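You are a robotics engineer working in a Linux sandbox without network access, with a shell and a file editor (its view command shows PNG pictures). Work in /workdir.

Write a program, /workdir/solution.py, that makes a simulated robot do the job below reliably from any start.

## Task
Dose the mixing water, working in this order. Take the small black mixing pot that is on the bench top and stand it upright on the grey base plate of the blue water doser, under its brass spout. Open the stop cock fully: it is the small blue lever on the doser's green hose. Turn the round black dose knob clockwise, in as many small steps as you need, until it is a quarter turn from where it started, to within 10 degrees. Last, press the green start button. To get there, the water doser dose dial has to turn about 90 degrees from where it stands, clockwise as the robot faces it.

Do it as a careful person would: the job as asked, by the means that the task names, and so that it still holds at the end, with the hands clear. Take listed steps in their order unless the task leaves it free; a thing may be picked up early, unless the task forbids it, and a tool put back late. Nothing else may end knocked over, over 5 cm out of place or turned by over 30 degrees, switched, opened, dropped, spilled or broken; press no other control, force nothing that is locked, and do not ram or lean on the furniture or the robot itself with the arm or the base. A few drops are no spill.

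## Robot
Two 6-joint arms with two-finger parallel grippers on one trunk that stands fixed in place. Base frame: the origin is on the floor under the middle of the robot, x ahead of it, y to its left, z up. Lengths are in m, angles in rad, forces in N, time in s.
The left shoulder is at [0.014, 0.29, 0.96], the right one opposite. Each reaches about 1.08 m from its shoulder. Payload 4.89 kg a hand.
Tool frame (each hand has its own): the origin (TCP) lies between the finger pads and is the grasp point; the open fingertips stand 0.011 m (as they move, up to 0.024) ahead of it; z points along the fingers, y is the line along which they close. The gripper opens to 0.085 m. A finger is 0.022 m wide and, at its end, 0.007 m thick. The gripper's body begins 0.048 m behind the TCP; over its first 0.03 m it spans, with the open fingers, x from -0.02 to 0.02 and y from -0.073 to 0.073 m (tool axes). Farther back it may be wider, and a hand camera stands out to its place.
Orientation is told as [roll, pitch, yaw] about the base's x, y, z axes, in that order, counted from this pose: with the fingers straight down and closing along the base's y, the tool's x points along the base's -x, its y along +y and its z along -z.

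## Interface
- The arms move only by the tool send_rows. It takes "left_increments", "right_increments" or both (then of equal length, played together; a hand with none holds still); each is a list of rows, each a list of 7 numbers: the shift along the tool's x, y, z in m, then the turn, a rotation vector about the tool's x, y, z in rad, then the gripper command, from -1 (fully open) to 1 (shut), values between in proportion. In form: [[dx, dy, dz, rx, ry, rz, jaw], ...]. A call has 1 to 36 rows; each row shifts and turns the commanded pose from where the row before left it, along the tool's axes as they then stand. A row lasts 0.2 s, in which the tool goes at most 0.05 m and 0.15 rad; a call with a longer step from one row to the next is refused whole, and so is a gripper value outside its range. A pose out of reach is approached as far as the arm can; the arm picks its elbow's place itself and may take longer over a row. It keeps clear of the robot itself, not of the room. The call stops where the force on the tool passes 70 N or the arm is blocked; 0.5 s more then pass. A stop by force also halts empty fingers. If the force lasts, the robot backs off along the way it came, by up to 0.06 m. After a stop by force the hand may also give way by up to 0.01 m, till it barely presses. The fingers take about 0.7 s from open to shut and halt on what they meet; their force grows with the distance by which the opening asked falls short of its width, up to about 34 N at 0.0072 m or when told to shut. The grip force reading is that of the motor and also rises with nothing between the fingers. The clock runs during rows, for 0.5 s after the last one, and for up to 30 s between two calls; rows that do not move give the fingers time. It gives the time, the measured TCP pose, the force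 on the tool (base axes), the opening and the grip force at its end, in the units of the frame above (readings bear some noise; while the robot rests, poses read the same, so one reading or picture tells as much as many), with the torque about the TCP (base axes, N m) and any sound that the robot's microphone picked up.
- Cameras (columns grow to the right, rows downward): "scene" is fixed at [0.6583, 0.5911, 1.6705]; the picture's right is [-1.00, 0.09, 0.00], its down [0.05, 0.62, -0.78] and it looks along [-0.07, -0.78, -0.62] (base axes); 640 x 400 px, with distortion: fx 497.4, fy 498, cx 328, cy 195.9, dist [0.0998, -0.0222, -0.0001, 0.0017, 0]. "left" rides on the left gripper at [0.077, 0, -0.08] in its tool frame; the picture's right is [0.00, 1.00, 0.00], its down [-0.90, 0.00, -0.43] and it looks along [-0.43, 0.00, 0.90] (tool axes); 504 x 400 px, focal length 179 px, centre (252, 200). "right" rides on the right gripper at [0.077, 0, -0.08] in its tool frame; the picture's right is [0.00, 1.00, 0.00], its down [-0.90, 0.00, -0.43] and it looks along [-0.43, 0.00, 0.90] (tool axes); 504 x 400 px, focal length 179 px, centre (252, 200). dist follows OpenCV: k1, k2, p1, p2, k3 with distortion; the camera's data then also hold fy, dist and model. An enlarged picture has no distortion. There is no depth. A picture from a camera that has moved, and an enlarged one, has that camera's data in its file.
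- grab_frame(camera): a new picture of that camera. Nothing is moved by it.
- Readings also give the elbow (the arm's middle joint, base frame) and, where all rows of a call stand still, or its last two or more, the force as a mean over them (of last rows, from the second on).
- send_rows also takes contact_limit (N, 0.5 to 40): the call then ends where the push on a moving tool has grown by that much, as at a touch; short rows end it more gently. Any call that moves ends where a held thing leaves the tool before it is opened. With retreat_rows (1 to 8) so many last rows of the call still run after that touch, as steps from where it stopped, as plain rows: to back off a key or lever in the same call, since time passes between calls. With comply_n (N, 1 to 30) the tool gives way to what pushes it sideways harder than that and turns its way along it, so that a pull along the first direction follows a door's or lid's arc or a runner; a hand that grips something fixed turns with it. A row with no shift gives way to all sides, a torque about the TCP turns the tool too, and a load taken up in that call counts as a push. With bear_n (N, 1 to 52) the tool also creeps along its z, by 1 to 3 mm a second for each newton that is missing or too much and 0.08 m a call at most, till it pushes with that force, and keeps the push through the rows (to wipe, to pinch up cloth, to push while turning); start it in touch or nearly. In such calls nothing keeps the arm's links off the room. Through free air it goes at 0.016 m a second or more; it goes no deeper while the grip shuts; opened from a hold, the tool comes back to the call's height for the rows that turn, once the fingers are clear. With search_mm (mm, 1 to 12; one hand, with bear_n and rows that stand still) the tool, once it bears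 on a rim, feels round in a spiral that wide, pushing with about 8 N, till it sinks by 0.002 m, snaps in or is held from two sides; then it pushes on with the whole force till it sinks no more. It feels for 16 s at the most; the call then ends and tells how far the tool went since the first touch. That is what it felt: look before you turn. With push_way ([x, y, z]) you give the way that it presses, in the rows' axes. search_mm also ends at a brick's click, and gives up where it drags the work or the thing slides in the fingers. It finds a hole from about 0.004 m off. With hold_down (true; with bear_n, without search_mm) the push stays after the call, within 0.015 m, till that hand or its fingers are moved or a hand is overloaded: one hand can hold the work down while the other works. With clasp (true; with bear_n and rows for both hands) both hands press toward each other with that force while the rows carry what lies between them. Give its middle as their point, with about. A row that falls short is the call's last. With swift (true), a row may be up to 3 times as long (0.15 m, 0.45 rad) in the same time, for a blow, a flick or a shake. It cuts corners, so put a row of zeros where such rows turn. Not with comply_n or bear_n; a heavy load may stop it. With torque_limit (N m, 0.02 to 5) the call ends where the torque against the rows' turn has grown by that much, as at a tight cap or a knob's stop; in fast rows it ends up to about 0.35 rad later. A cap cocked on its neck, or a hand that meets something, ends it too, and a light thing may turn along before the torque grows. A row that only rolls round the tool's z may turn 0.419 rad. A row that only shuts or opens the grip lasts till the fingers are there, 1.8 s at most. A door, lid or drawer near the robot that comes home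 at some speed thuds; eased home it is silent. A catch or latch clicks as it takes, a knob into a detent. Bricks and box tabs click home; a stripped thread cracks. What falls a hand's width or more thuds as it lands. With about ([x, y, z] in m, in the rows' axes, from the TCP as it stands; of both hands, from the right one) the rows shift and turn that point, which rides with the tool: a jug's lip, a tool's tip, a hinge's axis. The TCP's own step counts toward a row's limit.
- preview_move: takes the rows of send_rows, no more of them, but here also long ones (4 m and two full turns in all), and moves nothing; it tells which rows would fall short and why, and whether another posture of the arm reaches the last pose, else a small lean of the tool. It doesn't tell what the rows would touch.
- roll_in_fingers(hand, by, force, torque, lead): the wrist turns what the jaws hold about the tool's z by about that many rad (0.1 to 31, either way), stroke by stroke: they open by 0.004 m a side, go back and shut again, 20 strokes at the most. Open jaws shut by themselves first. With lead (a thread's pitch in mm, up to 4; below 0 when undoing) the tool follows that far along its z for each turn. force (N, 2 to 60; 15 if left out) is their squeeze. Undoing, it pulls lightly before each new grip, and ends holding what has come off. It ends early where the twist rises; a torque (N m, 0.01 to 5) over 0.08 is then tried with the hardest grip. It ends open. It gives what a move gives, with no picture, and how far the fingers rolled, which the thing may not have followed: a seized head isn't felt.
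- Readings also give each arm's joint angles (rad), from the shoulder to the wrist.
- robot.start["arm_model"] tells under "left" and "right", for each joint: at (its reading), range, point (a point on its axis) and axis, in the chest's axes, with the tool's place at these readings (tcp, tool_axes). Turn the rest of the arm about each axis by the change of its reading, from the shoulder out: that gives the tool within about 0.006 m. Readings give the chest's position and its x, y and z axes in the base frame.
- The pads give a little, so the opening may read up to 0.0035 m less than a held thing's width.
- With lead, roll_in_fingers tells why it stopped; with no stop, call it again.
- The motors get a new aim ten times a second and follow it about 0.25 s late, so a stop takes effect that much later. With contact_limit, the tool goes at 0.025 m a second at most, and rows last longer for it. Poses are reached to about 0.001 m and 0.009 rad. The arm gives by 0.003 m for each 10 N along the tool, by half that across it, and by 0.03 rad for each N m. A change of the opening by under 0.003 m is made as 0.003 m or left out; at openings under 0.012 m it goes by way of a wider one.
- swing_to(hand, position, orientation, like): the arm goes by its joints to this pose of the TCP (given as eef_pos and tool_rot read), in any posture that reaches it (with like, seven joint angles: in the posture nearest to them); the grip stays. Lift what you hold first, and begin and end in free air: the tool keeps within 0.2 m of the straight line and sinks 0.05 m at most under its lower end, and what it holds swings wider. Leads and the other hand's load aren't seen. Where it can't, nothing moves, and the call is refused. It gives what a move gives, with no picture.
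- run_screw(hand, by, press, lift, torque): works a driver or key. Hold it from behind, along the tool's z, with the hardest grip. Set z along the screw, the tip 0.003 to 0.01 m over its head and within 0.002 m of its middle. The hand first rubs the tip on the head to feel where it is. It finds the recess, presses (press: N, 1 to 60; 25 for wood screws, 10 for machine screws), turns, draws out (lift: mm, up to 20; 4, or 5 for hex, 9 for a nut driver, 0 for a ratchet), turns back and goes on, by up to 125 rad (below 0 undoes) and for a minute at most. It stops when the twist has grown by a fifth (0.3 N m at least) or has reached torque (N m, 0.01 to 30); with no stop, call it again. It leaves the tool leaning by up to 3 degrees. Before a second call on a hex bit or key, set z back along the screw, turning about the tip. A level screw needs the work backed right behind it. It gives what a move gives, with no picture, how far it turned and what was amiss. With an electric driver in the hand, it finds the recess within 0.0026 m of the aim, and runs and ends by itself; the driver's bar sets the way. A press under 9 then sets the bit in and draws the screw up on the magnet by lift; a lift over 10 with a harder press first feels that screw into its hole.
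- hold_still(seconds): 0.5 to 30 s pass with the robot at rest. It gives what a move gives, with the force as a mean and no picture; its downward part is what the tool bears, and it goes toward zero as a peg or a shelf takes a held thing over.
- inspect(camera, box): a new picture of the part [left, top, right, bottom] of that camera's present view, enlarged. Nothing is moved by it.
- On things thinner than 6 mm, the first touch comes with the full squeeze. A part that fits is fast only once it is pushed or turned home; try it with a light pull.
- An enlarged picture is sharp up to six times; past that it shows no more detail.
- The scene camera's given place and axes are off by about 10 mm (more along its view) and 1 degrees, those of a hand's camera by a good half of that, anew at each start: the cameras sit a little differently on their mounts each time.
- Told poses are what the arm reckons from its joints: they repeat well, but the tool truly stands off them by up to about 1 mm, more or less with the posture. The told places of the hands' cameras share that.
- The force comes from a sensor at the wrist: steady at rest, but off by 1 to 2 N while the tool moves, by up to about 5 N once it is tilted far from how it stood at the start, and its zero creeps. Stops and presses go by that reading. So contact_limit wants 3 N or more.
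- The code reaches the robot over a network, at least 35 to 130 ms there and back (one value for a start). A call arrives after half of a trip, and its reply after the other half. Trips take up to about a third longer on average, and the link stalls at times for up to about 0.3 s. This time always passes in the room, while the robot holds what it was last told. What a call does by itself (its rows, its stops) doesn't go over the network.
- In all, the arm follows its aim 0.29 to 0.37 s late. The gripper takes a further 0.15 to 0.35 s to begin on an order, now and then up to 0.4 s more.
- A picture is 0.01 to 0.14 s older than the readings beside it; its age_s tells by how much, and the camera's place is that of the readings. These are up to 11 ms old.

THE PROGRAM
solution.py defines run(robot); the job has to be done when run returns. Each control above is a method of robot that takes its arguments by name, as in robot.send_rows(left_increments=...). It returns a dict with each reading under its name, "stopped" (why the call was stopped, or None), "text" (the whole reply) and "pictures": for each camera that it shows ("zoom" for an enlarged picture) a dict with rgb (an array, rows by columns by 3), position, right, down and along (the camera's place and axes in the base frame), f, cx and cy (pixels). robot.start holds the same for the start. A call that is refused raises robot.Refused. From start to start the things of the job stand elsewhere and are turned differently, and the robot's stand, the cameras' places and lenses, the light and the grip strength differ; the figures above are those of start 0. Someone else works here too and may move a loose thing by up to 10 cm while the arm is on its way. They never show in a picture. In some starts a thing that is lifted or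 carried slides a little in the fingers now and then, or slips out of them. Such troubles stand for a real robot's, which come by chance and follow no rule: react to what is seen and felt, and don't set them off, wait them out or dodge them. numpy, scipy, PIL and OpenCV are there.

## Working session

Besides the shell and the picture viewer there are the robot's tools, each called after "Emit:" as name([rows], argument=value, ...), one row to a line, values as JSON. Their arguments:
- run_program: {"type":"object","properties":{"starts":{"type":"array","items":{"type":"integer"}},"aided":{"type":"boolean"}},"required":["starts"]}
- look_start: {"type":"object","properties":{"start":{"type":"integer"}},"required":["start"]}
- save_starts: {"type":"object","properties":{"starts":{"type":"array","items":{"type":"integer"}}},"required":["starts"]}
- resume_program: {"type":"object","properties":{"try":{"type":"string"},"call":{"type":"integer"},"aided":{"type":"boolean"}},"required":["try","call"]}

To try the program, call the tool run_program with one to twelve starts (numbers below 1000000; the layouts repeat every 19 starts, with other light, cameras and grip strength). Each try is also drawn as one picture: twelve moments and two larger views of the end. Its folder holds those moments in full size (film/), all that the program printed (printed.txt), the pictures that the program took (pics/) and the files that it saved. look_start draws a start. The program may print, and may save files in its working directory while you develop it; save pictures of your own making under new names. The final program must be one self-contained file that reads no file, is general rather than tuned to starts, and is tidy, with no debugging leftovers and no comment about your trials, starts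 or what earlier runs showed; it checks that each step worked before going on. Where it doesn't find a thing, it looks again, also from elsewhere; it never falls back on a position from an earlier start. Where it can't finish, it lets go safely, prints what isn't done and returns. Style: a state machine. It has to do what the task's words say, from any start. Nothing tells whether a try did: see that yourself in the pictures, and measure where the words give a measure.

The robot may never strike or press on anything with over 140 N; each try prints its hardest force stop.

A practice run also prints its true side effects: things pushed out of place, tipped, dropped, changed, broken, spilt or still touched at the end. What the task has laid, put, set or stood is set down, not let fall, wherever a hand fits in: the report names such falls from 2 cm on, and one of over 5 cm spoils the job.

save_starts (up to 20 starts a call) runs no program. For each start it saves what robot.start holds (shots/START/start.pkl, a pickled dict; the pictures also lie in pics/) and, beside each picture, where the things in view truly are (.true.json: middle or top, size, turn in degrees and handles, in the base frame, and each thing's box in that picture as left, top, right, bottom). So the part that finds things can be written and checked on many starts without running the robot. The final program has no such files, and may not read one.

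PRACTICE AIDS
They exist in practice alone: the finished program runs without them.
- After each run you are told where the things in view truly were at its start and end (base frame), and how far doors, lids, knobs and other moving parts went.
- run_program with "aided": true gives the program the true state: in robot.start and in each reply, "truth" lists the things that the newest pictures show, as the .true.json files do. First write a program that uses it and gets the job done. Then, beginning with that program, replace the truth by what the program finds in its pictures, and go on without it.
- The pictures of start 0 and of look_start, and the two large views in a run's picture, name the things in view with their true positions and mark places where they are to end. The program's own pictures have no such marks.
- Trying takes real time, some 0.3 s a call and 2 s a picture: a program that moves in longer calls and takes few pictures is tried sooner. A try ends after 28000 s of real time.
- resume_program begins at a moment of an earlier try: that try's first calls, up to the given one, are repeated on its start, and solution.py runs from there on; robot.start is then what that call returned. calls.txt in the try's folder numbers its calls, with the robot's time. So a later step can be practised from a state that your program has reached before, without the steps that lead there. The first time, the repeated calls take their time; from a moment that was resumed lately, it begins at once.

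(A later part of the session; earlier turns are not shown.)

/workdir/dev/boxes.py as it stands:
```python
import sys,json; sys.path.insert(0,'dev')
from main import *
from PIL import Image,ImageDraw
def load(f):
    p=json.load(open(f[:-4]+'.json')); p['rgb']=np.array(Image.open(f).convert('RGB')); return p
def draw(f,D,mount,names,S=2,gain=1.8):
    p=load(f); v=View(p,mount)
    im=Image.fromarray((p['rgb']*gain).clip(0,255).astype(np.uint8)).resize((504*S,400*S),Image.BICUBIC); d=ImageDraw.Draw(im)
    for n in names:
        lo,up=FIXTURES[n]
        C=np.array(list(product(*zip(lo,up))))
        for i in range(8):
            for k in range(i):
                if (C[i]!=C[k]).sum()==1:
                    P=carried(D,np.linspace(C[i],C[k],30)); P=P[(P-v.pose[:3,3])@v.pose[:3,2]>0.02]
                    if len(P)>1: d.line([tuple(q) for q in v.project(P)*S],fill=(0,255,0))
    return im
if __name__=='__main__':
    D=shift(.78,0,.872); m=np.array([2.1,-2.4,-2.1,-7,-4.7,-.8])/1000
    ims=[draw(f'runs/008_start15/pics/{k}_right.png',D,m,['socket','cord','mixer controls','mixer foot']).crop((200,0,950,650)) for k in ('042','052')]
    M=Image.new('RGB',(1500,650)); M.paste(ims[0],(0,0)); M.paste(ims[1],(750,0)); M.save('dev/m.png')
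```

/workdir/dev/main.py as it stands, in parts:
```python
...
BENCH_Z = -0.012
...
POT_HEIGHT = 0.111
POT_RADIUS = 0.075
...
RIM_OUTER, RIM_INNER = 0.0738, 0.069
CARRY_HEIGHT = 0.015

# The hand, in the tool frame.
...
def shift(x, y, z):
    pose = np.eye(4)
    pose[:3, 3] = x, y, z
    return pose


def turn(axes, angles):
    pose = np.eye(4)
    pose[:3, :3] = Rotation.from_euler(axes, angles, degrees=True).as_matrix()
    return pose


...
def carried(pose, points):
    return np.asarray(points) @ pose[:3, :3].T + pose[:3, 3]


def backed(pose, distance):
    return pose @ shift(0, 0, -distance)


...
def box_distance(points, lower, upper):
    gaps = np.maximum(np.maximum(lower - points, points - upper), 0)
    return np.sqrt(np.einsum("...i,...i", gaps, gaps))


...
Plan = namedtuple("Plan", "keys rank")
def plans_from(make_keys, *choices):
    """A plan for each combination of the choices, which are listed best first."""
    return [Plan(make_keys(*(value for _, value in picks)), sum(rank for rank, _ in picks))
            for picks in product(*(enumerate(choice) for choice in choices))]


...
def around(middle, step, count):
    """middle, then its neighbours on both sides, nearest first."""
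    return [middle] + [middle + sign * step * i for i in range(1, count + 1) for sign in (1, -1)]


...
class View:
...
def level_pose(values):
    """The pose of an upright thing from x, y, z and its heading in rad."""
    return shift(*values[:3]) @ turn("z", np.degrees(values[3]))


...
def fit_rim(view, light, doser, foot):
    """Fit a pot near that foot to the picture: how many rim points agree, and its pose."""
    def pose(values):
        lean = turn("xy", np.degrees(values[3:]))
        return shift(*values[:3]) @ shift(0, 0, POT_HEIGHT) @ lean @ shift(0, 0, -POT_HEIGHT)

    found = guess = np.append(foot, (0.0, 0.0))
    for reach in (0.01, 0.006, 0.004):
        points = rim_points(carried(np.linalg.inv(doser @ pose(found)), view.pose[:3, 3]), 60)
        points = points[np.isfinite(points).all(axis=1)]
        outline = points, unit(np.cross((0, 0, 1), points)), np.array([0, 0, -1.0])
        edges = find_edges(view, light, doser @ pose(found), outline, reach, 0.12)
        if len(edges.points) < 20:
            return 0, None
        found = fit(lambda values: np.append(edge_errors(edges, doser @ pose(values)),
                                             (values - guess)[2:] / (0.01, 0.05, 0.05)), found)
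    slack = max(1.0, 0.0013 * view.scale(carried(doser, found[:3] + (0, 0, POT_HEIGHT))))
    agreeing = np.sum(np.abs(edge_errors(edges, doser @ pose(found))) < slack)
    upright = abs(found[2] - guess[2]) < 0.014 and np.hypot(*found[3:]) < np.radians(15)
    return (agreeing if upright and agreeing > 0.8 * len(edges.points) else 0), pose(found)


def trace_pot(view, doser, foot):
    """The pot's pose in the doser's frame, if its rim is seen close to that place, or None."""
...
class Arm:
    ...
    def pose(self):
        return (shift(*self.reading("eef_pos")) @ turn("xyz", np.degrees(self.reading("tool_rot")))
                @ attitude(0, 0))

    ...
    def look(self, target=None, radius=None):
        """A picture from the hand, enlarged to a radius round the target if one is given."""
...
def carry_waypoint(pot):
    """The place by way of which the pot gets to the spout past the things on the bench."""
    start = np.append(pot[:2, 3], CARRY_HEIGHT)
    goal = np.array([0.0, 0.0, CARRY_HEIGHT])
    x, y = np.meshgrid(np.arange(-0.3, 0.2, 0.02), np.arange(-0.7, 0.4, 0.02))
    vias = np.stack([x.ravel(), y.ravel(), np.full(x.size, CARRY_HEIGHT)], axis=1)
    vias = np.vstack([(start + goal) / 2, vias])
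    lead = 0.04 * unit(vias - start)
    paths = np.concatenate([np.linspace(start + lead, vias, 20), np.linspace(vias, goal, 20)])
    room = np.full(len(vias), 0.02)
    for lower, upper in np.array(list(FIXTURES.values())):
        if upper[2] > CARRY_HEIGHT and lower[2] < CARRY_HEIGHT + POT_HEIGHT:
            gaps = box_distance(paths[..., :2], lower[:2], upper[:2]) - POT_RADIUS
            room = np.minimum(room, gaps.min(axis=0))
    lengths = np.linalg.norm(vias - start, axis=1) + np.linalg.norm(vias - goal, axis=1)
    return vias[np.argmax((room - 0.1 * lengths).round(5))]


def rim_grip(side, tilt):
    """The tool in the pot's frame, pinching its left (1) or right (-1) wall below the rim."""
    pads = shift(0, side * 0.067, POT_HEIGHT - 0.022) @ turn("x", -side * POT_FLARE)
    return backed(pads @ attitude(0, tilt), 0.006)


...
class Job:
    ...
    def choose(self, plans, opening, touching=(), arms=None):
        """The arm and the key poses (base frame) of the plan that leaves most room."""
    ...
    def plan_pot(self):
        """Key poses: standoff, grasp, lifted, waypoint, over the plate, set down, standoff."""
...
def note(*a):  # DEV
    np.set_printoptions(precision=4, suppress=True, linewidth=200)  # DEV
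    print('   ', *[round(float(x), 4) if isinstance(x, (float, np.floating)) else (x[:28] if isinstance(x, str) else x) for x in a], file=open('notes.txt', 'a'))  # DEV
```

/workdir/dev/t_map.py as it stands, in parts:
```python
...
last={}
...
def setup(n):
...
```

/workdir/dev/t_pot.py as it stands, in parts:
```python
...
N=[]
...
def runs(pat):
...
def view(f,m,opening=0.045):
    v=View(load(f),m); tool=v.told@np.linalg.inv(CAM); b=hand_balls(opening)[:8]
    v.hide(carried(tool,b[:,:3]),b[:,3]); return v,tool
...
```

```bash
cd /workdir; sed -n 800,1200p dev/main.py; cat dev/sm.sh
```

```text
        if self.way_out:
            if self.holding:
                arm.grip(self.POT_OPENING)
            self.holding, self.way_out = False, []
            arm.follow([backed(arm.command, 0.1)], step=0.015, contact_limit=20)
        arm.settle()

    # ------------------------------------------------------------ the doser

    def find_doser(self):
        """Look round from close by the robot until the panel is seen."""
        for height, bearing in product((1.35, 1.25), (-15, -45, 15, 45)):
            arm = self.arms["right" if bearing < 0 else "left"]
            self.take(arm)
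            self.travel(arm, turn("z", bearing) @ shift(0.45, 0, height) @ attitude(0, 55))
            seen = spot_panel(arm.look())
            if seen is not None:
                self.doser_values = seen[0]
                self.planner.doser = level_pose(seen[0])
                note('rough doser', seen[0])  # DEV
                return self.survey_doser
        raise Setback("the doser is not in sight")

    def survey_doser(self):
        try:
            self.take(self.arm)
        except Setback:
            self.planner.doser = None
            return self.find_doser
        return self.find_pot

    def survey_panel(self, arm):
        """See the panel from several sides and rolls; fit doser and camera mounts to it all."""
        count = 0
        for heading, tilt, roll in ((0, 55, 0), (20, 75, 65), (25, 85, 0), (-15, 75, -65),
                                    (10, 65, -30), (0, 70, 35)):
            plans = viewpoints(PANEL_CENTRE, (0.28, 0.24, 0.33), around(heading, 12, 2),
                               around(tilt, 8, 1), around(roll, 15, 1))
            try:
                self.travel(arm, self.choose(plans, arm.opening, arms=[arm])[1][0])
            except Setback:
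                continue
            seen = spot_panel(arm.look(carried(self.doser, PANEL_CENTRE), 0.15))
            if seen is None:
                note('panel not seen')  # DEV
                continue
            self.sightings.append((arm, seen[1]))
            count += 1
            if count >= 4 and self.fit_sightings():
                arm.surveyed = True
                return
        raise Setback(f"the {arm.name} camera could not measure the panel")

    def fit_sightings(self):
        arms = list(self.arms.values())
        spread = np.tile((0.01, 0.01, 0.01, 0.02, 0.02, 0.02), len(arms))

        def errors(values):
            mounts = dict(zip(arms, values[4:].reshape(-1, 6)))
            for arm, edges in self.sightings:
                edges.view.set_mount(mounts[arm])
            doser = level_pose(values)
            return np.concatenate([edge_errors(edges, doser) for _, edges in self.sightings]
                                  + [values[4:] / spread])

        guess = np.concatenate([self.doser_values] + [arm.mount for arm in arms])
        values = fit(errors, fit(errors, guess, loss="linear"))
        note('fit', values[:3], np.degrees(values[3]), values[4:] * 1000, np.median(np.abs(errors(values))))  # DEV
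        if np.median(np.abs(errors(values))) > 0.8:
            return False
        self.doser_values, self.planner.doser = values[:4], level_pose(values)
        for arm, mount in zip(arms, values[4:].reshape(-1, 6)):
            arm.mount = mount
        return True

    # ------------------------------------------------------------ the pot

    def pot_stands_right(self):
        pot = self.planner.pot
        note('pot', pot[:3, 3], 'tilt', np.degrees(np.arccos(min(1, pot[2, 2]))))  # DEV
        return (np.hypot(*pot[:2, 3]) < POT_TOLERANCE and abs(pot[2, 3]) < 0.008
                and pot[2, 2] > np.cos(np.radians(5)))

    def see_pot_near(self, place):
        """Look for the pot at a place from where the hand is; tells whether it was seen."""
        pot = trace_pot(self.arm.look(), self.doser, place)
        if pot is not None:
            self.planner.pot = pot
        return pot is not None

    def find_pot(self):
        """Look where the pot was last seen, then along the bench."""
        self.done.discard(self.STEPS[0])
        self.arm.grip(self.POT_OPENING)
        places = [(-0.05, -0.27), (-0.16, -0.25), (0.15, -0.32), (-0.05, 0.0), (-0.1, -0.5),
                  (-0.1, 0.2)]
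        if self.planner.pot is not None:
            places.insert(0, self.planner.pot[:2, 3])
        for x, y in places:
            try:
                view = self.look_from(viewpoints((x, y, 0.06), (0.45, 0.39, 0.33),
                                                 around(0, 15, 3), (42, 34, 50)))
            except Setback:
                continue
            pot = spot_pot(view, self.doser)
            if pot is not None:
                self.planner.pot = pot
                return self.check_pot if self.pot_stands_right() else self.grasp_pot
        raise Setback("the pot is not in sight")

    def plan_pot(self):
        """Key poses: standoff, grasp, lifted, waypoint, over the plate, set down, standoff."""
        pot = self.planner.pot
        via = carry_waypoint(pot)

        def keys(side, tilt, heading, change):
            grip = rim_grip(side, tilt)
            grasp = pot @ turn("z", heading) @ grip
            lifted = shift(*pot[:2, 3], max(CARRY_HEIGHT, pot[2, 3] + 0.01))
            down = turn("z", heading + change) @ grip
            return [backed(grasp, self.POT_STANDOFF), grasp, lifted @ turn("z", heading) @ grip,
                    shift(*via) @ turn("z", heading + change / 2) @ grip,
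                    shift(0, 0, CARRY_HEIGHT) @ down, down, backed(down, self.POT_STANDOFF)]

        plans = plans_from(keys, (1, -1), (35, 45, 25, 55), around(5, 10, 6), around(0, 25, 2))
        return self.choose(plans, self.POT_OPENING, touching=("pot",))

    def grasp_pot(self):
        """Go in by stages with an eye on the pot, since it may be moved, and pinch its wall."""
        arm, keys = self.plan_pot()
        self.take(arm)
        arm.grip(self.POT_OPENING)
        self.travel(arm, keys[0])
        self.way_out = [keys[0]]
        planned = self.doser @ self.planner.pot
        for distance in (0.08, 0.058, 0.0):
            if not self.see_pot_near(self.planner.pot[:3, 3]):
                note('pot lost', distance)  # DEV
                self.withdraw()
                return self.find_pot
            note('pot close', distance, self.planner.pot[:3, 3], 'tilt', np.degrees(np.arccos(min(1, self.planner.pot[2, 2]))))  # DEV
            grasp = self.doser @ self.planner.pot @ np.linalg.inv(planned) @ keys[1]
            if np.linalg.norm((grasp - keys[1])[:3, 3]) > 0.012:
                self.withdraw()
                return self.grasp_pot
            if not arm.follow([backed(grasp, distance)], step=0.005, contact_limit=5):
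                raise Setback("the fingers met something before the pot's wall was between them")
        keys[2, :2, 3] += (grasp - keys[1])[:2, 3]
        self.pot_keys = keys
        self.holding = True
        if not EMPTY < arm.grip(0.0) < 0.015:
            note('missed', arm.reading('opening'))  # DEV
            raise Setback("the fingers did not shut on the pot's wall")
        note('gripped', arm.reading('opening'), arm.reading('wrist_force'))  # DEV
        arm.look()  # DEV
        return self.carry_pot

    def carry_pot(self):
        """Carry the pot low and by feel, and lower it until the plate bears it."""
        arm = self.arm
        _, _, lifted, via, over, down, _ = self.pot_keys
        for pose in (lifted, via, over):
            reached = arm.follow([pose], step=0.01, swing=4.0, contact_limit=6)
            note('carry', reached, arm.readings['stopped'], arm.reading('opening'), arm.reading('wrist_force'), arm.reading('ft_torque'), arm.readings['clock'])  # DEV
            arm.look()  # DEV
            self.planner.pot = shift(*(np.linalg.inv(self.doser) @ arm.command
                                       @ np.linalg.inv(down) @ self.doser)[:2, 3], 0)
            if arm.reading("opening") < EMPTY:
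                raise Setback("the pot slipped out of the fingers")
            if not reached:
                raise Setback(f"the carry was stopped: {arm.readings['stopped']}")
        arm.follow([shift(0, 0, -0.012) @ down], step=0.002, contact_limit=4)
        note('set down', arm.readings['stopped'], arm.reading('opening'), arm.reading('wrist_force'), (arm.pose() - down)[:3, 3])  # DEV
        arm.grip(self.POT_OPENING)
        self.holding = False
        self.way_out = [backed(arm.command, self.POT_STANDOFF)]
        self.withdraw()
        return self.check_pot

    def check_pot(self):
        if not (self.see_pot_near(np.zeros(3)) and self.pot_stands_right()):
            return self.find_pot
        self.done.add(self.STEPS[0])
        return self.open_cock

    # ------------------------------------------------------------ the stop cock

    def read_lever(self):
        middle = LEVER_HUB + (0, 0.025, -0.025)
        for heading in (0, 20, -20):
            view = self.look_from(viewpoints(middle, (0.28, 0.34, 0.4), around(heading, 10, 2),
                                             (72, 80, 62)), middle, 0.075)
            angle = stripe_angle(view, view.excess("b", "r"),
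                                 self.doser @ shift(*LEVER_HUB) @ shift(-0.003, 0, 0),
                                 np.arange(-190, -79, 4), (0.02, 0.066), 0.015, 0.08)
            note('lever', angle)  # DEV
            if angle is not None:
                return angle
        raise Setback("the lever is not in sight")

    def open_cock(self):
        """Push the lever round with the shut fingertips until its stop is felt."""
        angle = self.read_lever()
        if angle < LEVER_OPEN + LEVER_TOLERANCE:
            self.done.add(self.STEPS[1])
            return self.turn_knob

        def keys(heading, tilt, roll):
            def behind(lever):
                place = carried(shift(*LEVER_HUB) @ turn("x", lever), (0, -0.022, 0.056))
                return backed(shift(*place) @ attitude(heading, tilt, roll), FINGERTIP - 0.012)
            arc = [behind(lever) for lever in np.linspace(angle + 12, LEVER_OPEN, 9)]
            return [backed(arc[0], 0.1), *arc, backed(shift(0, 0.015, 0) @ arc[-1], 0.12)]

        plans = plans_from(keys, around(0, 10, 3), (80, 90, 70, 60), around(0, 45, 2))
        arm, keys = self.choose(plans, 0.0, touching=("lever", "valve"))
        self.take(arm)
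        self.travel(arm, keys[0])
        arm.grip(0.0)
        self.way_out = [keys[0]]
        if not arm.follow([keys[1]], step=0.005, contact_limit=6):
            raise Setback("the fingers met something on the way to the lever")
        left = self.doser[:3, 1]
        limit = min(5 + 2 * self.visits[self.open_cock], 14)
        if arm.follow(keys[2:-2], step=0.005, contact_limit=limit):
            arm.follow([keys[-2], shift(*-0.015 * left) @ keys[-2]], step=0.002, contact_limit=limit)
        note('lever pushed', arm.readings['stopped'], arm.reading('wrist_force'), (arm.pose() - keys[-2])[:3, 3])  # DEV
        eased = shift(*0.012 * left) @ arm.command
        self.way_out = [eased, backed(eased, 0.12)]
        self.withdraw()
        return self.open_cock

    # ------------------------------------------------------------ the dose knob

    def read_knob(self):
        for heading in (0, 15, -15):
            view = self.look_from(viewpoints(KNOB_TOP, (0.2, 0.25), around(heading, 8, 2),
                                             (80, 72)), KNOB_TOP, 0.04)
            angle = stripe_angle(view, view.brightness(), self.doser @ shift(*KNOB_TOP),
                                 np.arange(-180, 180, 4), (0.008, 0.017), 0.0028, 0.35)
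            note('knob', angle)  # DEV
            if angle is not None:
                return angle
        raise Setback("the knob's pointer is not in sight")

    def turn_knob(self):
        """Grip the knob's bar, roll the hand by what is missing, and read the pointer again."""
        angle = self.read_knob()
        if self.knob_start is None:
            self.knob_start = angle
        missing = (self.knob_start + KNOB_TURN - angle + 180) % 360 - 180
        if abs(missing) < KNOB_TOLERANCE:
            self.done.add(self.STEPS[2])
            return self.press_start

        def keys(share, flip):
            start, end = (backed(shift(*KNOB_TOP) @ attitude(0, 90, angle + flip + roll),
                                 FINGERTIP - 0.016) for roll in (0, share * missing))
            return [backed(start, 0.06), start, end, backed(end, 0.06)]

        arm, keys = self.choose(plans_from(keys, (1.0, 0.5), (0, 180)), self.KNOB_OPENING,
                                touching=("knob", "housing"))
        self.take(arm)
        self.travel(arm, keys[0])
        arm.grip(self.KNOB_OPENING)
        self.way_out = [keys[0]]
        if not arm.follow([keys[1]], step=0.005, contact_limit=6):
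            raise Setback("the fingers met something on the way to the knob")
        if 0.007 < arm.grip(0.0) < 0.018:
            note('knob gripped', arm.reading('opening'), arm.reading('wrist_force'))  # DEV
            arm.follow([keys[2]], swing=4.0, torque_limit=0.6)
            note('knob turned', arm.readings['stopped'], arm.reading('wrist_force'), arm.reading('ft_torque'))  # DEV
        arm.grip(self.KNOB_OPENING)
        self.way_out = [backed(arm.command, 0.06)]
        self.withdraw()
        return self.turn_knob

    # ------------------------------------------------------------ the start button

    def read_display(self):
        middle = np.array([PANEL_X, np.mean(DISPLAY[:2]), np.mean(DISPLAY[2:])])
        view = self.look_from(viewpoints(middle, (0.24, 0.28), around(0, 10, 3), (75, 65)),
                              middle, 0.06)
        return display_face(view, self.doser)

    def press_start(self):
        """With the pot seen in its place once more, press until the button bottoms."""
        self.look_from(viewpoints((0, 0, 0.08), (0.32, 0.38), around(0, 15, 3), (45, 50, 40)))
        if not (self.see_pot_near(np.zeros(3)) and self.pot_stands_right()):
            return self.find_pot
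        if self.idle_display is None:
            self.idle_display = self.read_display()

        def keys(heading, tilt):
            touch = backed(shift(*START_BUTTON) @ attitude(heading, tilt), FINGERTIP)
            return [shift(-0.05, 0, 0) @ touch, shift(0.005, 0, 0) @ touch]

        arm, keys = self.choose(plans_from(keys, around(0, 8, 2), (90, 82)), 0.0,
                                touching=("buttons", "housing"))
        self.take(arm)
        self.travel(arm, keys[0])
        arm.grip(0.0)
        self.way_out = [keys[0]]
        beyond = shift(*0.006 * self.doser[:3, 0]) @ keys[1]
        arm.follow([beyond], step=0.002, contact_limit=min(5 + 2 * self.visits[self.press_start], 14))
        note('pressed', arm.readings['stopped'], arm.reading('wrist_force'), (arm.pose() - keys[1])[:3, 3])  # DEV
        self.withdraw()
        return self.watch_dose

    def watch_dose(self):
        """The press has taken if the display has counted up; wait until it stands still."""
        face = self.read_display()
        for _ in range(20):
            self.robot.hold_still(seconds=3)
            face, before = self.read_display(), face
            if same_reading(face, before):
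                break
        if same_reading(face, self.idle_display):
            return self.press_start if self.visits[self.watch_dose] < 3 else None
        self.done.add(self.STEPS[3])
        return None

    def finish(self):
        try:
            self.let_go()
            self.park(self.arm)
        except (Setback, self.robot.Refused) as setback:
            print(f"finish: {setback}")
        undone = [step for step in self.STEPS if step not in self.done]
        print("Not done: " + "; ".join(undone) if undone else "The water is dosed.")


def run(robot):
    Job(robot).run()


def note(*a):  # DEV
    np.set_printoptions(precision=4, suppress=True, linewidth=200)  # DEV
    print('   ', *[round(float(x), 4) if isinstance(x, (float, np.floating)) else (x[:28] if isinstance(x, str) else x) for x in a], file=open('notes.txt', 'a'))  # DEV
#!/bin/bash
# compact notes of a run batch
for d in runs/$1_*; do echo "== $d"; grep -vE 'choose|trace|rough|fit |reading gap' $d/notes.txt | sed 's/^ *//; s/stopped in row/stop/; s/ (right.\{0,5\} / R /; s/ (left.\{0,6\} / L /; s/  */ /g' | grep -E "${2:-.}" | cut -c1-110; done
```

```bash
cd /workdir; ls runs/011_start100/pics | head -50; cat runs/011_start100/notes.txt | cut -c1-200 | head -60; cat dev/t_pot.py | head -60
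```

```text
000_left.json
000_left.png
000_right.json
000_right.png
000_scene.json
000_scene.png
006_right.json
006_right.png
010_zoom.json
010_zoom.png
013_zoom.json
013_zoom.png
017_zoom.json
017_zoom.png
021_zoom.json
021_zoom.png
027_right.json
027_right.png
031_right.json
031_right.png
033_right.json
033_right.png
036_right.json
036_right.png
039_right.json
039_right.png
042_right.json
042_right.png
045_right.json
045_right.png
048_right.json
048_right.png
054_right.json
054_right.png
057_right.json
057_right.png
061_right.json
061_right.png
063_right.json
063_right.png
066_right.json
066_right.png
070_right.json
070_right.png
072_right.json
072_right.png
074_right.json
074_right.png
076_right.json
076_right.png
    rough doser [ 0.8306  0.0945  0.8745 -0.0289]
    choose right margin 0.0625 best 0.095 rank 0
    choose right margin 0.095 best 0.095 rank 0
    choose right margin 0.095 best 0.095 rank 0
    choose right margin 0.0373 best 0.0431 rank 5
    fit [0.8309 0.0993 0.8719] -0.1511 [-1.0413  2.3125 -5.4877  7.3061 -0.2008 -3.439   0.      0.      0.      0.      0.      0.    ] 0.1646
    choose right margin 0.095 best 0.095 rank 0
    detour 2 0.7844 0.03
    trace 54 0 0
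    pot [-0.0669 -0.3463 -0.0117] tilt 0.639
    choose right margin 0.0136 best 0.0136 rank 4
    trace 48 0 0
    pot close 0.08 [-0.0683 -0.3455 -0.0114] tilt 0.4993
    trace 45 0 0
    pot close 0.058 [-0.0682 -0.3451 -0.0121] tilt 0.3912
    trace 42 0 0
    pot close 0.0 [-0.068  -0.3451 -0.0129] tilt 0.3626
    gripped 0.0057 [0.3, 1.0, 0.0]
    carry True None 0.0057 [0.0, 1.5, -1.5] [-0.09, 0.01, -0.14] 48.3
    carry True None 0.0051 [-0.7, -4.0, 0.2] [-0.38, 0.22, -0.24] 55.8
    carry True None 0.0087 [-1.1, -0.8, 3.9] [-0.45, -0.16, -0.19] 63.2
    set down stopped in row 3 (right hand 0.0084 [-0.1, 0.0, 3.3] [ 0.0003 -0.0002  0.0166]
    trace 51 0 0
    pot [-0.0232 -0.0262  0.0008] tilt 0.592
    choose right margin 0.0808 best 0.095 rank 0
    trace 54 0 0
    pot [-0.0213 -0.0268  0.0008] tilt 0.5722
    choose right margin 0.0126 best 0.0128 rank 4
    trace 49 0 0
    pot close 0.08 [-0.0227 -0.0254  0.0005] tilt 0.3607
    trace 45 0 0
    pot close 0.058 [-0.0229 -0.0249 -0.0002] tilt 0.4443
    trace 42 0 0
    pot close 0.0 [-0.0225 -0.0251 -0.0007] tilt 0.3857
    gripped 0.0063 [0.0, 1.2, 0.9]
    carry True None 0.0063 [0.7, 0.7, -1.6] [0.01, 0.09, -0.09] 89.0
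    carry True None 0.0063 [0.6, 0.3, -0.7] [0.06, 0.15, -0.04] 90.5
    carry True None 0.0063 [-0.1, 1.0, -1.2] [-0.05, 0.06, -0.08] 92.1
    set down stopped in row 11 (right han 0.0063 [-0.2, 1.8, 0.9] [-0.0005  0.0008 -0.0002]
    trace 47 0 0
    pot [-0.0014 -0.0002  0.0001] tilt 0.5164
    choose right margin 0.0421 best 0.0533 rank 1
    lever -89.5
    choose left margin 0.0351 best 0.0351 rank 2
    choose left margin 0.0916 best 0.095 rank 0
    choose left margin 0.0558 best 0.0663 rank 4
    choose left margin 0.0384 best 0.083 rank 2
    choose left margin 0.095 best 0.095 rank 0
    fit [0.8306 0.0994 0.8724] -0.104 [-0.3718  3.6795 -5.7401 10.6021 -2.2969 -3.2787  0.5027 -0.5021  0.0792  3.7995 -4.0763  0.2838] 0.2517
    lever pushed stopped in row 9 (left hand) [5.6, 3.6, -3.0] [0.0003 0.0019 0.0006]
    choose left margin 0.0749 best 0.095 rank 0
    lever -179.5
    choose left margin 0.0943 best 0.095 rank 0
    knob -59.5
    choose left margin 0.0377 best 0.0377 rank 0
    knob gripped 0.012 [7.2, 1.6, -1.7]
    knob turned None [7.4, 6.9, -3.4] [-0.04, -0.69, -0.57]
    choose left margin 0.0943 best 0.095 rank 0
    knob 31.5
    choose left margin 0.0798 best 0.095 rank 0
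import sys,re,glob,os; sys.path.insert(0,'dev')
from boxes import *
from t_map import setup
np.set_printoptions(precision=3,suppress=True,linewidth=200)
CAM=shift(*CAMERA)@turn("YZ",(-25.5,90))
import main
N=[]
main.note=lambda *a: N.extend(int(x) for x in a[1:4])
def runs(pat):
    for d in sorted(glob.glob(pat)):
        n=int(d.split('start')[1]); j,p=setup(n%19)
        try: t=open(d+'/notes.txt').read()
        except: continue
        f=[l for l in t.split('\n') if l.strip().startswith('fit')]
        if not f: continue
        m=np.array([float(x) for x in re.findall(r'\[([^\]]*)\]',f[-1])[1].split()])/1000
        yield d,j.doser,p,dict(right=m[:6],left=m[6:])
def view(f,m,opening=0.045):
    v=View(load(f),m); tool=v.told@np.linalg.inv(CAM); b=hand_balls(opening)[:8]
    v.hide(carried(tool,b[:,:3]),b[:,3]); return v,tool
if __name__=='__main__':
  for d,D,p,M in runs(sys.argv[1]):
    print(d,p[:2])
    for f in sorted(glob.glob(d+'/pics/*_right.png')+glob.glob(d+'/pics/*_left.png'))[3:int(sys.argv[2])]:
        v,tool=view(f,M[f.split('_')[-1][:-4]])
        x,y=np.meshgrid(np.arange(-.25,.36,.005),np.arange(-1,.25,.005))
        feet=np.stack([x,y,np.where((abs(y)<.15)&(x>-.13),0,BENCH_Z)],-1).reshape(-1,3)
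        L=pot_likeness(v,D,feet); b=feet[L.argmax()]; far=np.linalg.norm(feet-b,axis=1)>0.08
        N.clear(); s=trace_pot(v,D,b)
        print('  ',os.path.basename(f)[:3],'%.2f'%L.max(),b[:2],'%.2f'%L[far].max(),feet[far][L[far].argmax()][:2],'->',*N,None if s is None else (s[:3,3],round(np.degrees(np.arccos(min(1,s[2,2]))),1).item()))
```

```bash
cd /workdir; bash dev/sm.sh 011 'gripped 0.00[0-6]|^carry|set down' | cut -c1-100 | head -80
```

```text
== runs/011_start100
gripped 0.0057 [0.3, 1.0, 0.0]
carry True None 0.0057 [0.0, 1.5, -1.5] [-0.09, 0.01, -0.14] 48.3
carry True None 0.0051 [-0.7, -4.0, 0.2] [-0.38, 0.22, -0.24] 55.8
carry True None 0.0087 [-1.1, -0.8, 3.9] [-0.45, -0.16, -0.19] 63.2
set down stop 3 R 0.0084 [-0.1, 0.0, 3.3] [ 0.0003 -0.0002 0.0166]
gripped 0.0063 [0.0, 1.2, 0.9]
carry True None 0.0063 [0.7, 0.7, -1.6] [0.01, 0.09, -0.09] 89.0
carry True None 0.0063 [0.6, 0.3, -0.7] [0.06, 0.15, -0.04] 90.5
carry True None 0.0063 [-0.1, 1.0, -1.2] [-0.05, 0.06, -0.08] 92.1
set down stop 11 R 0.0063 [-0.2, 1.8, 0.9] [-0.0005 0.0008 -0.0002]
== runs/011_start101
gripped 0.0048 [-1.0, -0.4, 0.6]
carry True None 0.0048 [-1.0, -0.1, -1.2] [0.16, -0.09, 0.01] 45.4
carry True None 0.0039 [-1.4, -0.2, 0.1] [0.05, -0.14, -0.03] 52.2
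carry True None 0.0039 [-1.4, -0.8, 0.7] [0.09, -0.15, -0.04] 58.8
set down stop 3 R 0.0039 [-1.4, -0.6, 0.4] [-0.0005 0.0002 0.0156]
== runs/011_start12
carry True None 0.0084 [0.7, -0.5, -2.0] [0.14, -0.1, -0.06] 58.3
carry True None 0.0084 [0.4, -0.9, -1.6] [0.21, -0.08, -0.01] 66.0
carry True None 0.0084 [0.0, -0.7, -1.9] [0.15, -0.13, 0.01] 73.5
set down stop 10 R 0.0084 [0.5, -0.5, 0.8] [ 0.0014 0.0001 -0.0019]
== runs/011_start21
carry True None 0.0077 [0.2, -1.2, -4.4] [0.2, -0.16, 0.12] 50.1
carry True None 0.0077 [0.5, -1.1, -3.9] [0.29, -0.04, 0.12] 56.8
carry True None 0.0077 [1.2, -0.8, -3.5] [0.25, 0.09, 0.13] 63.0
set down stop 11 R 0.0077 [1.3, -0.8, -1.2] [-0.0004 0.0007 -0.0008]
== runs/011_start23
gripped 0.0064 [-0.9, 0.0, -0.1]
carry True None 0.0064 [-0.8, 0.1, -2.4] [0.06, -0.12, 0.0] 61.0
carry True None 0.0064 [-0.8, 0.4, -1.8] [0.04, -0.06, -0.04] 66.3
carry True None 0.0064 [-0.8, 0.1, -1.8] [0.04, -0.06, -0.04] 71.4
set down stop 11 R 0.0064 [-0.6, 0.6, -0.8] [-0.001 0.0008 0.0002]
== runs/011_start27
gripped 0.0061 [-0.1, 0.8, 2.6]
carry True None 0.0061 [0.1, 0.6, 0.9] [0.05, 0.16, -0.04] 48.6
carry True None 0.0061 [-0.6, 0.8, 0.1] [-0.04, 0.0, -0.06] 56.4
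carry True None 0.0061 [-0.2, 0.6, 0.9] [-0.06, 0.11, -0.04] 64.1
set down stop 11 R 0.0061 [-0.3, 1.4, 2.7] [ 0.0004 -0.0007 -0.0002]
== runs/011_start30
carry True None 0.0076 [-0.6, 0.1, -1.5] [-0.08, 0.03, 0.0] 49.9
carry True None 0.0076 [-1.5, -0.1, -1.1] [-0.02, -0.05, 0.09] 56.5
carry True None 0.0076 [-1.5, -1.4, -1.2] [0.18, -0.04, 0.1] 63.4
set down stop 11 R 0.0076 [-0.6, -0.8, 1.6] [-0.0001 -0.0012 -0.0004]
== runs/011_start31
carry True None 0.0076 [2.2, 0.6, 0.9] [0.15, 0.29, -0.19] 61.2
carry True None 0.0076 [2.6, 1.2, 0.4] [0.04, 0.37, -0.16] 68.8
carry True None 0.0076 [1.4, 0.8, 1.2] [0.03, 0.36, -0.04] 76.1
set down stop 10 R 0.0076 [1.1, 1.7, 1.2] [-0.0005 0.0007 -0.0007]
== runs/011_start32
carry True None 0.0077 [1.0, 2.4, -3.9] [-0.3, -0.01, -0.16] 47.7
carry True None 0.0077 [1.3, 2.5, -3.6] [-0.29, 0.02, -0.18] 53.7
carry True None 0.0077 [0.8, 2.3, -3.5] [-0.24, -0.03, -0.16] 59.6
set down stop 11 R 0.0077 [1.1, 2.2, -1.0] [-0.0006 0.0006 0.0002]
== runs/011_start34
carry True None 0.0055 [0.7, -1.2, -0.6] [0.23, 0.17, 0.08] 56.1
carry True None 0.0055 [1.8, -0.1, -0.4] [0.09, 0.35, 0.06] 61.8
carry True None 0.0055 [2.4, -0.9, -0.6] [0.17, 0.43, 0.21] 74.2
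set down stop 8 R 0.0055 [1.6, 1.1, 0.9] [0.001 0.0011 0.0039]
== runs/011_start50
carry True None 0.0076 [1.1, 0.4, -1.0] [0.01, 0.08, -0.1] 54.9
carry True None 0.0076 [1.1, 0.8, 0.3] [0.02, 0.22, -0.11] 62.5
carry True None 0.0076 [0.4, 0.4, 0.1] [0.0, 0.17, -0.06] 69.8
set down stop 11 R 0.0076 [0.6, 0.8, 2.6] [ 0.0005 0.0004 -0.0017]
== runs/011_start53
gripped 0.0067 [1.4, -1.2, 0.1]
carry True None 0.0067 [1.5, -1.6, -1.9] [0.3, 0.13, 0.12] 48.1
carry True None 0.0067 [1.7, -1.1, -1.6] [0.26, 0.24, 0.16] 53.7
carry True None 0.0067 [0.6, -0.6, -1.4] [0.16, 0.16, 0.1] 65.8
set down stop 10 R 0.0067 [0.7, 0.1, 0.9] [-0.0002 -0.0004 0.0003]
```

```bash
cd /workdir; cat > dev/t_carry.py <<'EOF'
import sys; sys.path.insert(0,'dev')
from t_pot import *
for d,D,p,M in runs(sys.argv[1]):
    t=open(d+'/notes.txt').read().split('\n')
    f=[l for l in t if l.strip().startswith('fit')][0]
    br=re.findall(r'\[([^\]]*)\]',f); xyz=[float(x) for x in br[0].split()]; h=float(f.split(']')[1].split('[')[0])
    D=level_pose(xyz+[np.radians(h)]); m=np.array([float(x) for x in br[1].split()])/1000; M=dict(right=m[:6],left=m[6:])
    close=[l for l in t if 'pot close 0.0 ' in l][0]
    foot=np.array([float(x) for x in re.findall(r'\[([^\]]*)\]',close)[0].split()])
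    calls=open(d+'/calls.txt').read().split('\n')
    files=sorted(glob.glob(d+'/pics/*_right.png')+glob.glob(d+'/pics/*_left.png'))[2:]
    # the picture at the grip: first whose tool is within 9 cm of the rim middle and lowest
    tools=[(f,view(f,M[f.split('_')[-1][:-4]])[1]) for f in files]
    loc=[carried(np.linalg.inv(D),T[:3,3])-foot for f,T in tools]
    i=[k for k,l in enumerate(loc) if l[2]<0.105 and abs(np.hypot(l[0],l[1])-0.067)<0.012][0]
    T0=tools[i][1]; print(d)
    for f,T in tools[i:i+4]:
        v,_=view(f,M[f.split('_')[-1][:-4]],0.006)
        guess=(np.linalg.inv(D)@T@np.linalg.inv(T0)@D@shift(*foot))[:3,3]
        out=[]
        for dz in (0,-0.012):
            N.clear(); s=trace_pot(v,D,guess+(0,0,dz))
            out+=[N[0],None if s is None else (np.round((s[:3,3]-guess)*1000),round(np.degrees(np.arccos(min(1,s[2,2]))),1).item())]
        print('  ',os.path.basename(f)[:3],*out)
EOF
python dev/t_carry.py 'runs/011_*' 2>&1 | tail -70
```

```text
runs/011_start100
   039 25 None 24 None
   042 23 None 23 None
   045 0 None 36 (array([  1., -15., -21.]), 6.5)
   048 0 None 0 None
runs/011_start101
   037 27 None 26 None
   040 27 None 26 None
   043 0 None 37 (array([  0.,  -1., -17.]), 0.5)
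   046 0 None 36 (array([  1.,  -2., -17.]), 0.4)
runs/011_start12
   047 23 None 29 (array([ 28., -65., -12.]), 5.3)
   049 24 None 31 (array([ 34.,  93., -11.]), 5.0)
   052 28 (array([22.,  4., -2.]), 1.4) 33 (array([  42., -137.,  -12.]), 4.9)
   055 30 (array([24.,  4., -2.]), 1.7) 34 (array([ 44., -20., -12.]), 5.0)
runs/011_start21
   040 19 None 19 None
   042 0 None 0 None
   045 19 None 19 None
   048 19 None 0 None
runs/011_start23
   050 22 None 0 None
   052 23 None 0 None
   055 22 None 22 None
   058 22 None 22 None
runs/011_start27
   039 28 (array([ 1., -0., -1.]), 0.2) 26 None
   041 30 (array([ 5., -2., -2.]), 0.8) 26 None
   044 28 (array([ 6., -3., -2.]), 0.9) 26 None
   047 28 (array([ 1.,  0., -1.]), 0.4) 28 (array([ 0.,  0., -1.]), 0.4)
runs/011_start30
   039 23 None 24 None
   041 24 None 24 None
   044 23 None 22 None
   047 24 None 24 None
runs/011_start31
   048 0 None 0 None
   050 0 None 0 None
   053 0 None 0 None
   056 0 None 0 None
runs/011_start32
   037 21 None 22 None
   040 21 None 22 None
   043 21 None 21 None
   046 21 None 21 None
runs/011_start34
   043 28 (array([  5., -13.,  -1.]), 1.0) 21 None
   046 55 (array([ 321., -223.,  -10.]), 4.0) 25 None
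   049 0 None 24 None
   052 20 None 24 None
runs/011_start50
   044 33 (array([ 14., -19.,  -1.]), 1.5) 0 None
   046 33 (array([ 15., -16.,  -1.]), 1.5) 0 None
   049 53 (array([5827., 1920.,   -0.]), 0.2) 38 (array([ 11., -10.,  -7.]), 8.6)
   052 27 None 35 (array([ 7., 11., -5.]), 10.5)
runs/011_start53
   038 0 None 0 None
   040 0 None 0 None
   043 0 None 0 None
   046 0 None 0 None
```

```bash
cd /workdir; cat dev/t_map.py; cat dev/t_why.py | head -40
```

```text
import sys,pickle,json,time,glob; sys.path.insert(0,'dev')
import main
from main import *
last={}
def note(*a):
    if a[0]=='choose': last['m']=a
main.note=note
class R:
    class Refused(Exception): pass
def setup(n):
    r=R(); r.start=pickle.load(open(f'shots/{n}/start.pkl','rb'))
    th={}
    for f in glob.glob(f'shots/{n}/pics/*.true.json'):
        for t in json.load(open(f))['things']: th[t['name']]=t
    j=Job(r); d=th['doser stand']
    j.planner.doser=shift(*d['top'])@turn('z',d['yaw']-180)
    p=carried(np.linalg.inv(j.doser),np.array(th['mixing pot']['centre']))
    return j,p
if __name__=='__main__':
  for n in map(int,sys.argv[1:]):
    j,p=setup(n); out=[]
    t=time.time()
    for dx,dy in [(0,0)]+[(r*np.cos(a),r*np.sin(a)) for r in (0.05,0.1) for a in np.radians(np.arange(0,360,45))]:
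        x,y=p[0]+dx,p[1]+dy
        room=min(box_distance(np.array([x,y]),np.array(lo[:2]),np.array(up[:2])) for k,(lo,up) in FIXTURES.items() if up[2]>0 and lo[2]<0.1)
        if room<0.055 or x<-0.2: out.append('  . '); continue
        j.planner.pot=shift(x,y,BENCH_Z)
        try:
            arm,keys=j.plan_pot()[:2]; out.append('%3d%s'%(last['m'][3]*1000,arm.name[0]))
        except Setback: out.append(' XX ')
    print(n,j.doser[:2,3].round(2),p[:2].round(3),' '.join(out),round(time.time()-t),flush=True)
import sys; sys.path.insert(0,'dev')
from t_map import *
def why(j,arm,keys,opening,touching):
    out={}
    allf=dict(FIXTURES); pot=j.planner.pot
    other=j.other(arm)
    for name in list(allf)+['none']:
        FIXTURES.clear()
        if name!='none': FIXTURES[name]=allf[name]
        j.planner.pot=None
        out[name]=round(float(j.planner.margins(arm,keys[None],opening,other,other.rest,touching)[0]),3)
    FIXTURES.clear(); FIXTURES.update(allf); j.planner.pot=pot
    return sorted(out.items(),key=lambda kv:kv[1])[:4]
if __name__=='__main__':
  main.LEAST_MARGIN=-0.05
  j,p=setup(15)
  for x,y in [(0.286,-0.345),(0.27,-0.32),(0.24,-0.32),(0.186,-0.345),(0.2,-0.27)]:
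    j.planner.pot=shift(x,y,BENCH_Z)
    arm,keys=j.plan_pot()[:2]
    k=np.linalg.inv(j.doser)@keys
    print(x,y,last['m'],why(j,arm,keys,0.045,('pot',)), 'tilt',np.degrees(np.arccos(-k[1,2,2])),'head',np.degrees(np.arctan2(k[1,1,2],k[1,0,2])),k[1,:3,3])
    for i in range(len(keys)-1): print('   ',i,why(j,arm,keys[i:i+2],0.045,('pot',))[:2])
```

```bash
cd /workdir; nproc; cat > dev/t_height.py <<'EOF'
import sys; sys.path.insert(0,'dev')
from t_map import *
n=int(sys.argv[1]); j,p=setup(n); out=[]
for h in (0.015,0.025,0.03):
    main.CARRY_HEIGHT=h
    for dx,dy in ((0,0),(0.07,0),(-0.07,-0.05)):
        j.planner.pot=shift(p[0]+dx,p[1]+dy,BENCH_Z)
        try:
            arm,keys=j.plan_pot()[:2]; out.append('%3d%s'%(last['m'][3]*1000,arm.name[0]))
        except Setback: out.append(' XX ')
    out.append('|')
print(n,*out)
EOF
seq 0 18 | OMP_NUM_THREADS=1 xargs -P 4 -n 1 python dev/t_height.py | sort -n
```

```text
2
0  13r   8r  13r |  13r   8r  13r |  12r   8r  13r |
1  13r  13r  13r |  13r  13r  13r |  13r  13r  13r |
2  13r  13r  13r |  13r   8r  13r |  13r   8r  13r |
3  13r  13r  13r |  13r  13r  13r |  13r  13r  13r |
4  13r   8r  13r |  13r   8r  13r |  13r   8r  13r |
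5  13r  13r  13r |  13r  13r  13r |  13r   8r  13r |
6  13r  13r  13r |  13r  13r  13r |  13r  13r  13r |
7  13r   8r  13r |  13r   8r  13r |  13r   8r  13r |
8  13r  13r  13r |  13r  13r  13r |  13r  13r  13r |
9  13r   8r  13r |  13r   8r  13r |   8r   6r  13r |
10  13r  13r  13r |  13r  13r  13r |  13r  13r  13r |
11  13r   8r  13r |   8r   7r  13r |   8r   4r  13r |
12   8r   8r  13r |   8r   4r  13r |   8r  XX   12r |
13  13r  13r  13r |  13r  13r  13r |  13r  13r  10r |
14  13r   8r  13r |  13r   8r  13r |  13r   8r  13r |
15   8r   8r   8r |   4r   8r   8r |  XX    7r   5r |
16  13r  13r  13r |  13r  13r  13r |  13r   8r  13r |
17  13r  13r  13r |  13r  13r  13r |  13r  13r  13r |
18  13r  13r  13r |  13r  13r  13r |  13r  13r  13r |
```

```bash
cd /workdir; cp dev/main.py dev/main_v11.py; python - <<'EOF'
import re
p='dev/main.py'; s=open(p).read()
def rep(a,b,n=1):
    global s
    assert s.count(a)==n,(a,s.count(a))
    s=s.replace(a,b)
rep('''CARRY_HEIGHT = 0.015
''','''# Over the plate: clear of its edge should the pot sag in the grip, yet no height to fall from.
CARRY_HEIGHTS = (0.025, 0.015)
''')
rep('''    upright = abs(found[2] - guess[2]) < 0.014 and np.hypot(*found[3:]) < np.radians(15)
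    return (agreeing if upright and agreeing > 0.8 * len(edges.points) else 0), pose(found)
''','''    likely = (np.hypot(*(found - guess)[:2]) < 0.04 and abs(found[2] - guess[2]) < 0.014
              and np.hypot(*found[3:]) < np.radians(15))
    return (agreeing if likely and agreeing > 0.8 * len(edges.points) else 0), pose(found)
''')
rep('''    """The place by way of which the pot gets to the spout past the things on the bench."""
    start = np.append(pot[:2, 3], CARRY_HEIGHT)
    goal = np.array([0.0, 0.0, CARRY_HEIGHT])
    x, y = np.meshgrid(np.arange(-0.3, 0.2, 0.02), np.arange(-0.7, 0.4, 0.02))
    vias = np.stack([x.ravel(), y.ravel(), np.full(x.size, CARRY_HEIGHT)], axis=1)
    vias = np.vstack([(start + goal) / 2, vias])
''','''    """The x and y by way of which the pot gets to the spout past the things on the bench."""
    start, goal = pot[:2, 3], np.zeros(2)
    vias = np.array([start / 2, *product(np.arange(-0.3, 0.2, 0.02), np.arange(-0.7, 0.4, 0.02))])
''')
rep('''        if upper[2] > CARRY_HEIGHT and lower[2] < CARRY_HEIGHT + POT_HEIGHT:
            gaps = box_distance(paths[..., :2], lower[:2], upper[:2]) - POT_RADIUS
''','''        if upper[2] > min(CARRY_HEIGHTS) and lower[2] < max(CARRY_HEIGHTS) + POT_HEIGHT:
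            gaps = box_distance(paths, lower[:2], upper[:2]) - POT_RADIUS
''')
rep('''        def keys(side, tilt, heading, change):
            grip = rim_grip(side, tilt)
            grasp = pot @ turn("z", heading) @ grip
            lifted = shift(*pot[:2, 3], max(CARRY_HEIGHT, pot[2, 3] + 0.01))
            down = turn("z", heading + change) @ grip
            return [backed(grasp, self.POT_STANDOFF), grasp, lifted @ turn("z", heading) @ grip,
                    shift(*via) @ turn("z", heading + change / 2) @ grip,
                    shift(0, 0, CARRY_HEIGHT) @ down, down, backed(down, self.POT_STANDOFF)]

        plans = plans_from(keys, (1, -1), (35, 45, 25, 55), around(5, 10, 6), around(0, 25, 2))
''','''        def keys(side, tilt, heading, change, height):
            grip = rim_grip(side, tilt)
            grasp = pot @ turn("z", heading) @ grip
            lifted = shift(*pot[:2, 3], max(height, pot[2, 3] + 0.01))
            down = turn("z", heading + change) @ grip
            return [backed(grasp, self.POT_STANDOFF), grasp, lifted @ turn("z", heading) @ grip,
                    shift(*via, height) @ turn("z", heading + change / 2) @ grip,
                    shift(0, 0, height) @ down, down, backed(down, self.POT_STANDOFF)]

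        plans = plans_from(keys, (1, -1), (35, 45, 25, 55), around(5, 10, 6), around(0, 25, 2),
                           CARRY_HEIGHTS)
''')
rep("        arm.look()  # DEV\n        return self.carry_pot","        note('carry height', (np.linalg.inv(self.doser) @ keys[4] - np.linalg.inv(self.doser) @ keys[5])[2, 3])  # DEV\n        return self.carry_pot")
open(p,'w').write(s)
EOF
cat > dev/t_height.py <<'EOF'
import sys; sys.path.insert(0,'dev')
from t_map import *
n=int(sys.argv[1]); j,p=setup(n); out=[]; t=time.process_time()
for dx,dy in ((0,0),(0.07,0),(-0.07,-0.05)):
    j.planner.pot=shift(p[0]+dx,p[1]+dy,BENCH_Z)
    try:
        arm,keys=j.plan_pot()[:2]; out.append('%3d%s h%d'%(last['m'][3]*1000,arm.name[0],round(1000*(keys[4]-keys[5])[2,3])))
    except Setback: out.append(' XX ')
print(n,*out,'%.1fs'%((time.process_time()-t)/3))
EOF
seq 0 18 | OMP_NUM_THREADS=1 xargs -P 2 -n 1 python dev/t_height.py | sort -n
```

```text
0  13r h15   8r h15  13r h25 4.8s
1  13r h25  13r h15  13r h25 5.0s
2  13r h15  13r h15  13r h25 4.8s
3  13r h25  13r h25  13r h25 4.7s
4  13r h15   8r h25  13r h25 4.7s
5  13r h25  13r h15  13r h25 5.5s
6  13r h25  13r h25  13r h25 5.1s
7  13r h15   8r h25  13r h25 4.4s
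8  13r h25  13r h25  13r h25 5.2s
9  13r h15   8r h25  13r h25 4.6s
10  13r h25  13r h25  13r h25 4.4s
11  13r h15   8r h25  13r h25 4.4s
12   8r h15   8r h15  13r h15 5.2s
13  13r h25  13r h25  13r h25 4.8s
14  13r h15   8r h15  13r h25 5.1s
15   8r h15   8r h25   8r h15 5.5s
16  13r h25  13r h15  13r h25 5.0s
17  13r h25  13r h25  13r h25 5.1s
18  13r h25  13r h25  13r h25 5.3s
```

```bash
cd /workdir; python - <<'EOF'
p='dev/main.py'; s=open(p).read()
def rep(a,b,n=1):
    global s
    assert s.count(a)==n,(a,s.count(a))
    s=s.replace(a,b)
rep('''        plans = plans_from(keys, (1, -1), (35, 45, 25, 55), around(5, 10, 6), around(0, 25, 2),
                           CARRY_HEIGHTS)
        return self.choose(plans, self.POT_OPENING, touching=("pot",))
''','''        choices = (1, -1), (35, 45, 25, 55), around(5, 10, 6), around(0, 25, 2)
        high, low = (plans_from(keys, *choices, [height]) for height in CARRY_HEIGHTS)
        plans = high + [Plan(plan.keys, plan.rank + 6) for plan in low]
        return self.choose(plans, self.POT_OPENING, touching=("pot",))
''')
open(p,'w').write(s)
EOF
seq 0 18 | OMP_NUM_THREADS=1 xargs -P 2 -n 1 python dev/t_height.py | sort -n; cp dev/main.py solution.py
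```

```text
0  13r h25   8r h25  13r h25 5.0s
1  13r h25  13r h25  13r h25 4.9s
2  13r h25   8r h25  13r h25 5.0s
3  13r h25  13r h25  13r h25 4.6s
4  13r h25   8r h25  13r h25 4.6s
5  13r h25  13r h25  13r h25 5.5s
6  13r h25  13r h25  13r h25 4.9s
7  13r h25   8r h25  13r h25 4.4s
8  13r h25  13r h25  13r h25 5.6s
9  13r h25   8r h25  13r h25 4.7s
10  13r h25  13r h25  13r h25 4.9s
11   8r h25   8r h25  13r h25 4.6s
12   8r h25   7r h25  13r h25 5.3s
13  13r h25  13r h25  13r h25 4.7s
14  13r h25   8r h25  13r h25 5.2s
15   7r h25   8r h25   8r h25 5.9s
16  13r h25  13r h25  13r h25 5.2s
17  13r h25  13r h25  13r h25 5.5s
18  13r h25  13r h25  13r h25 5.6s
```

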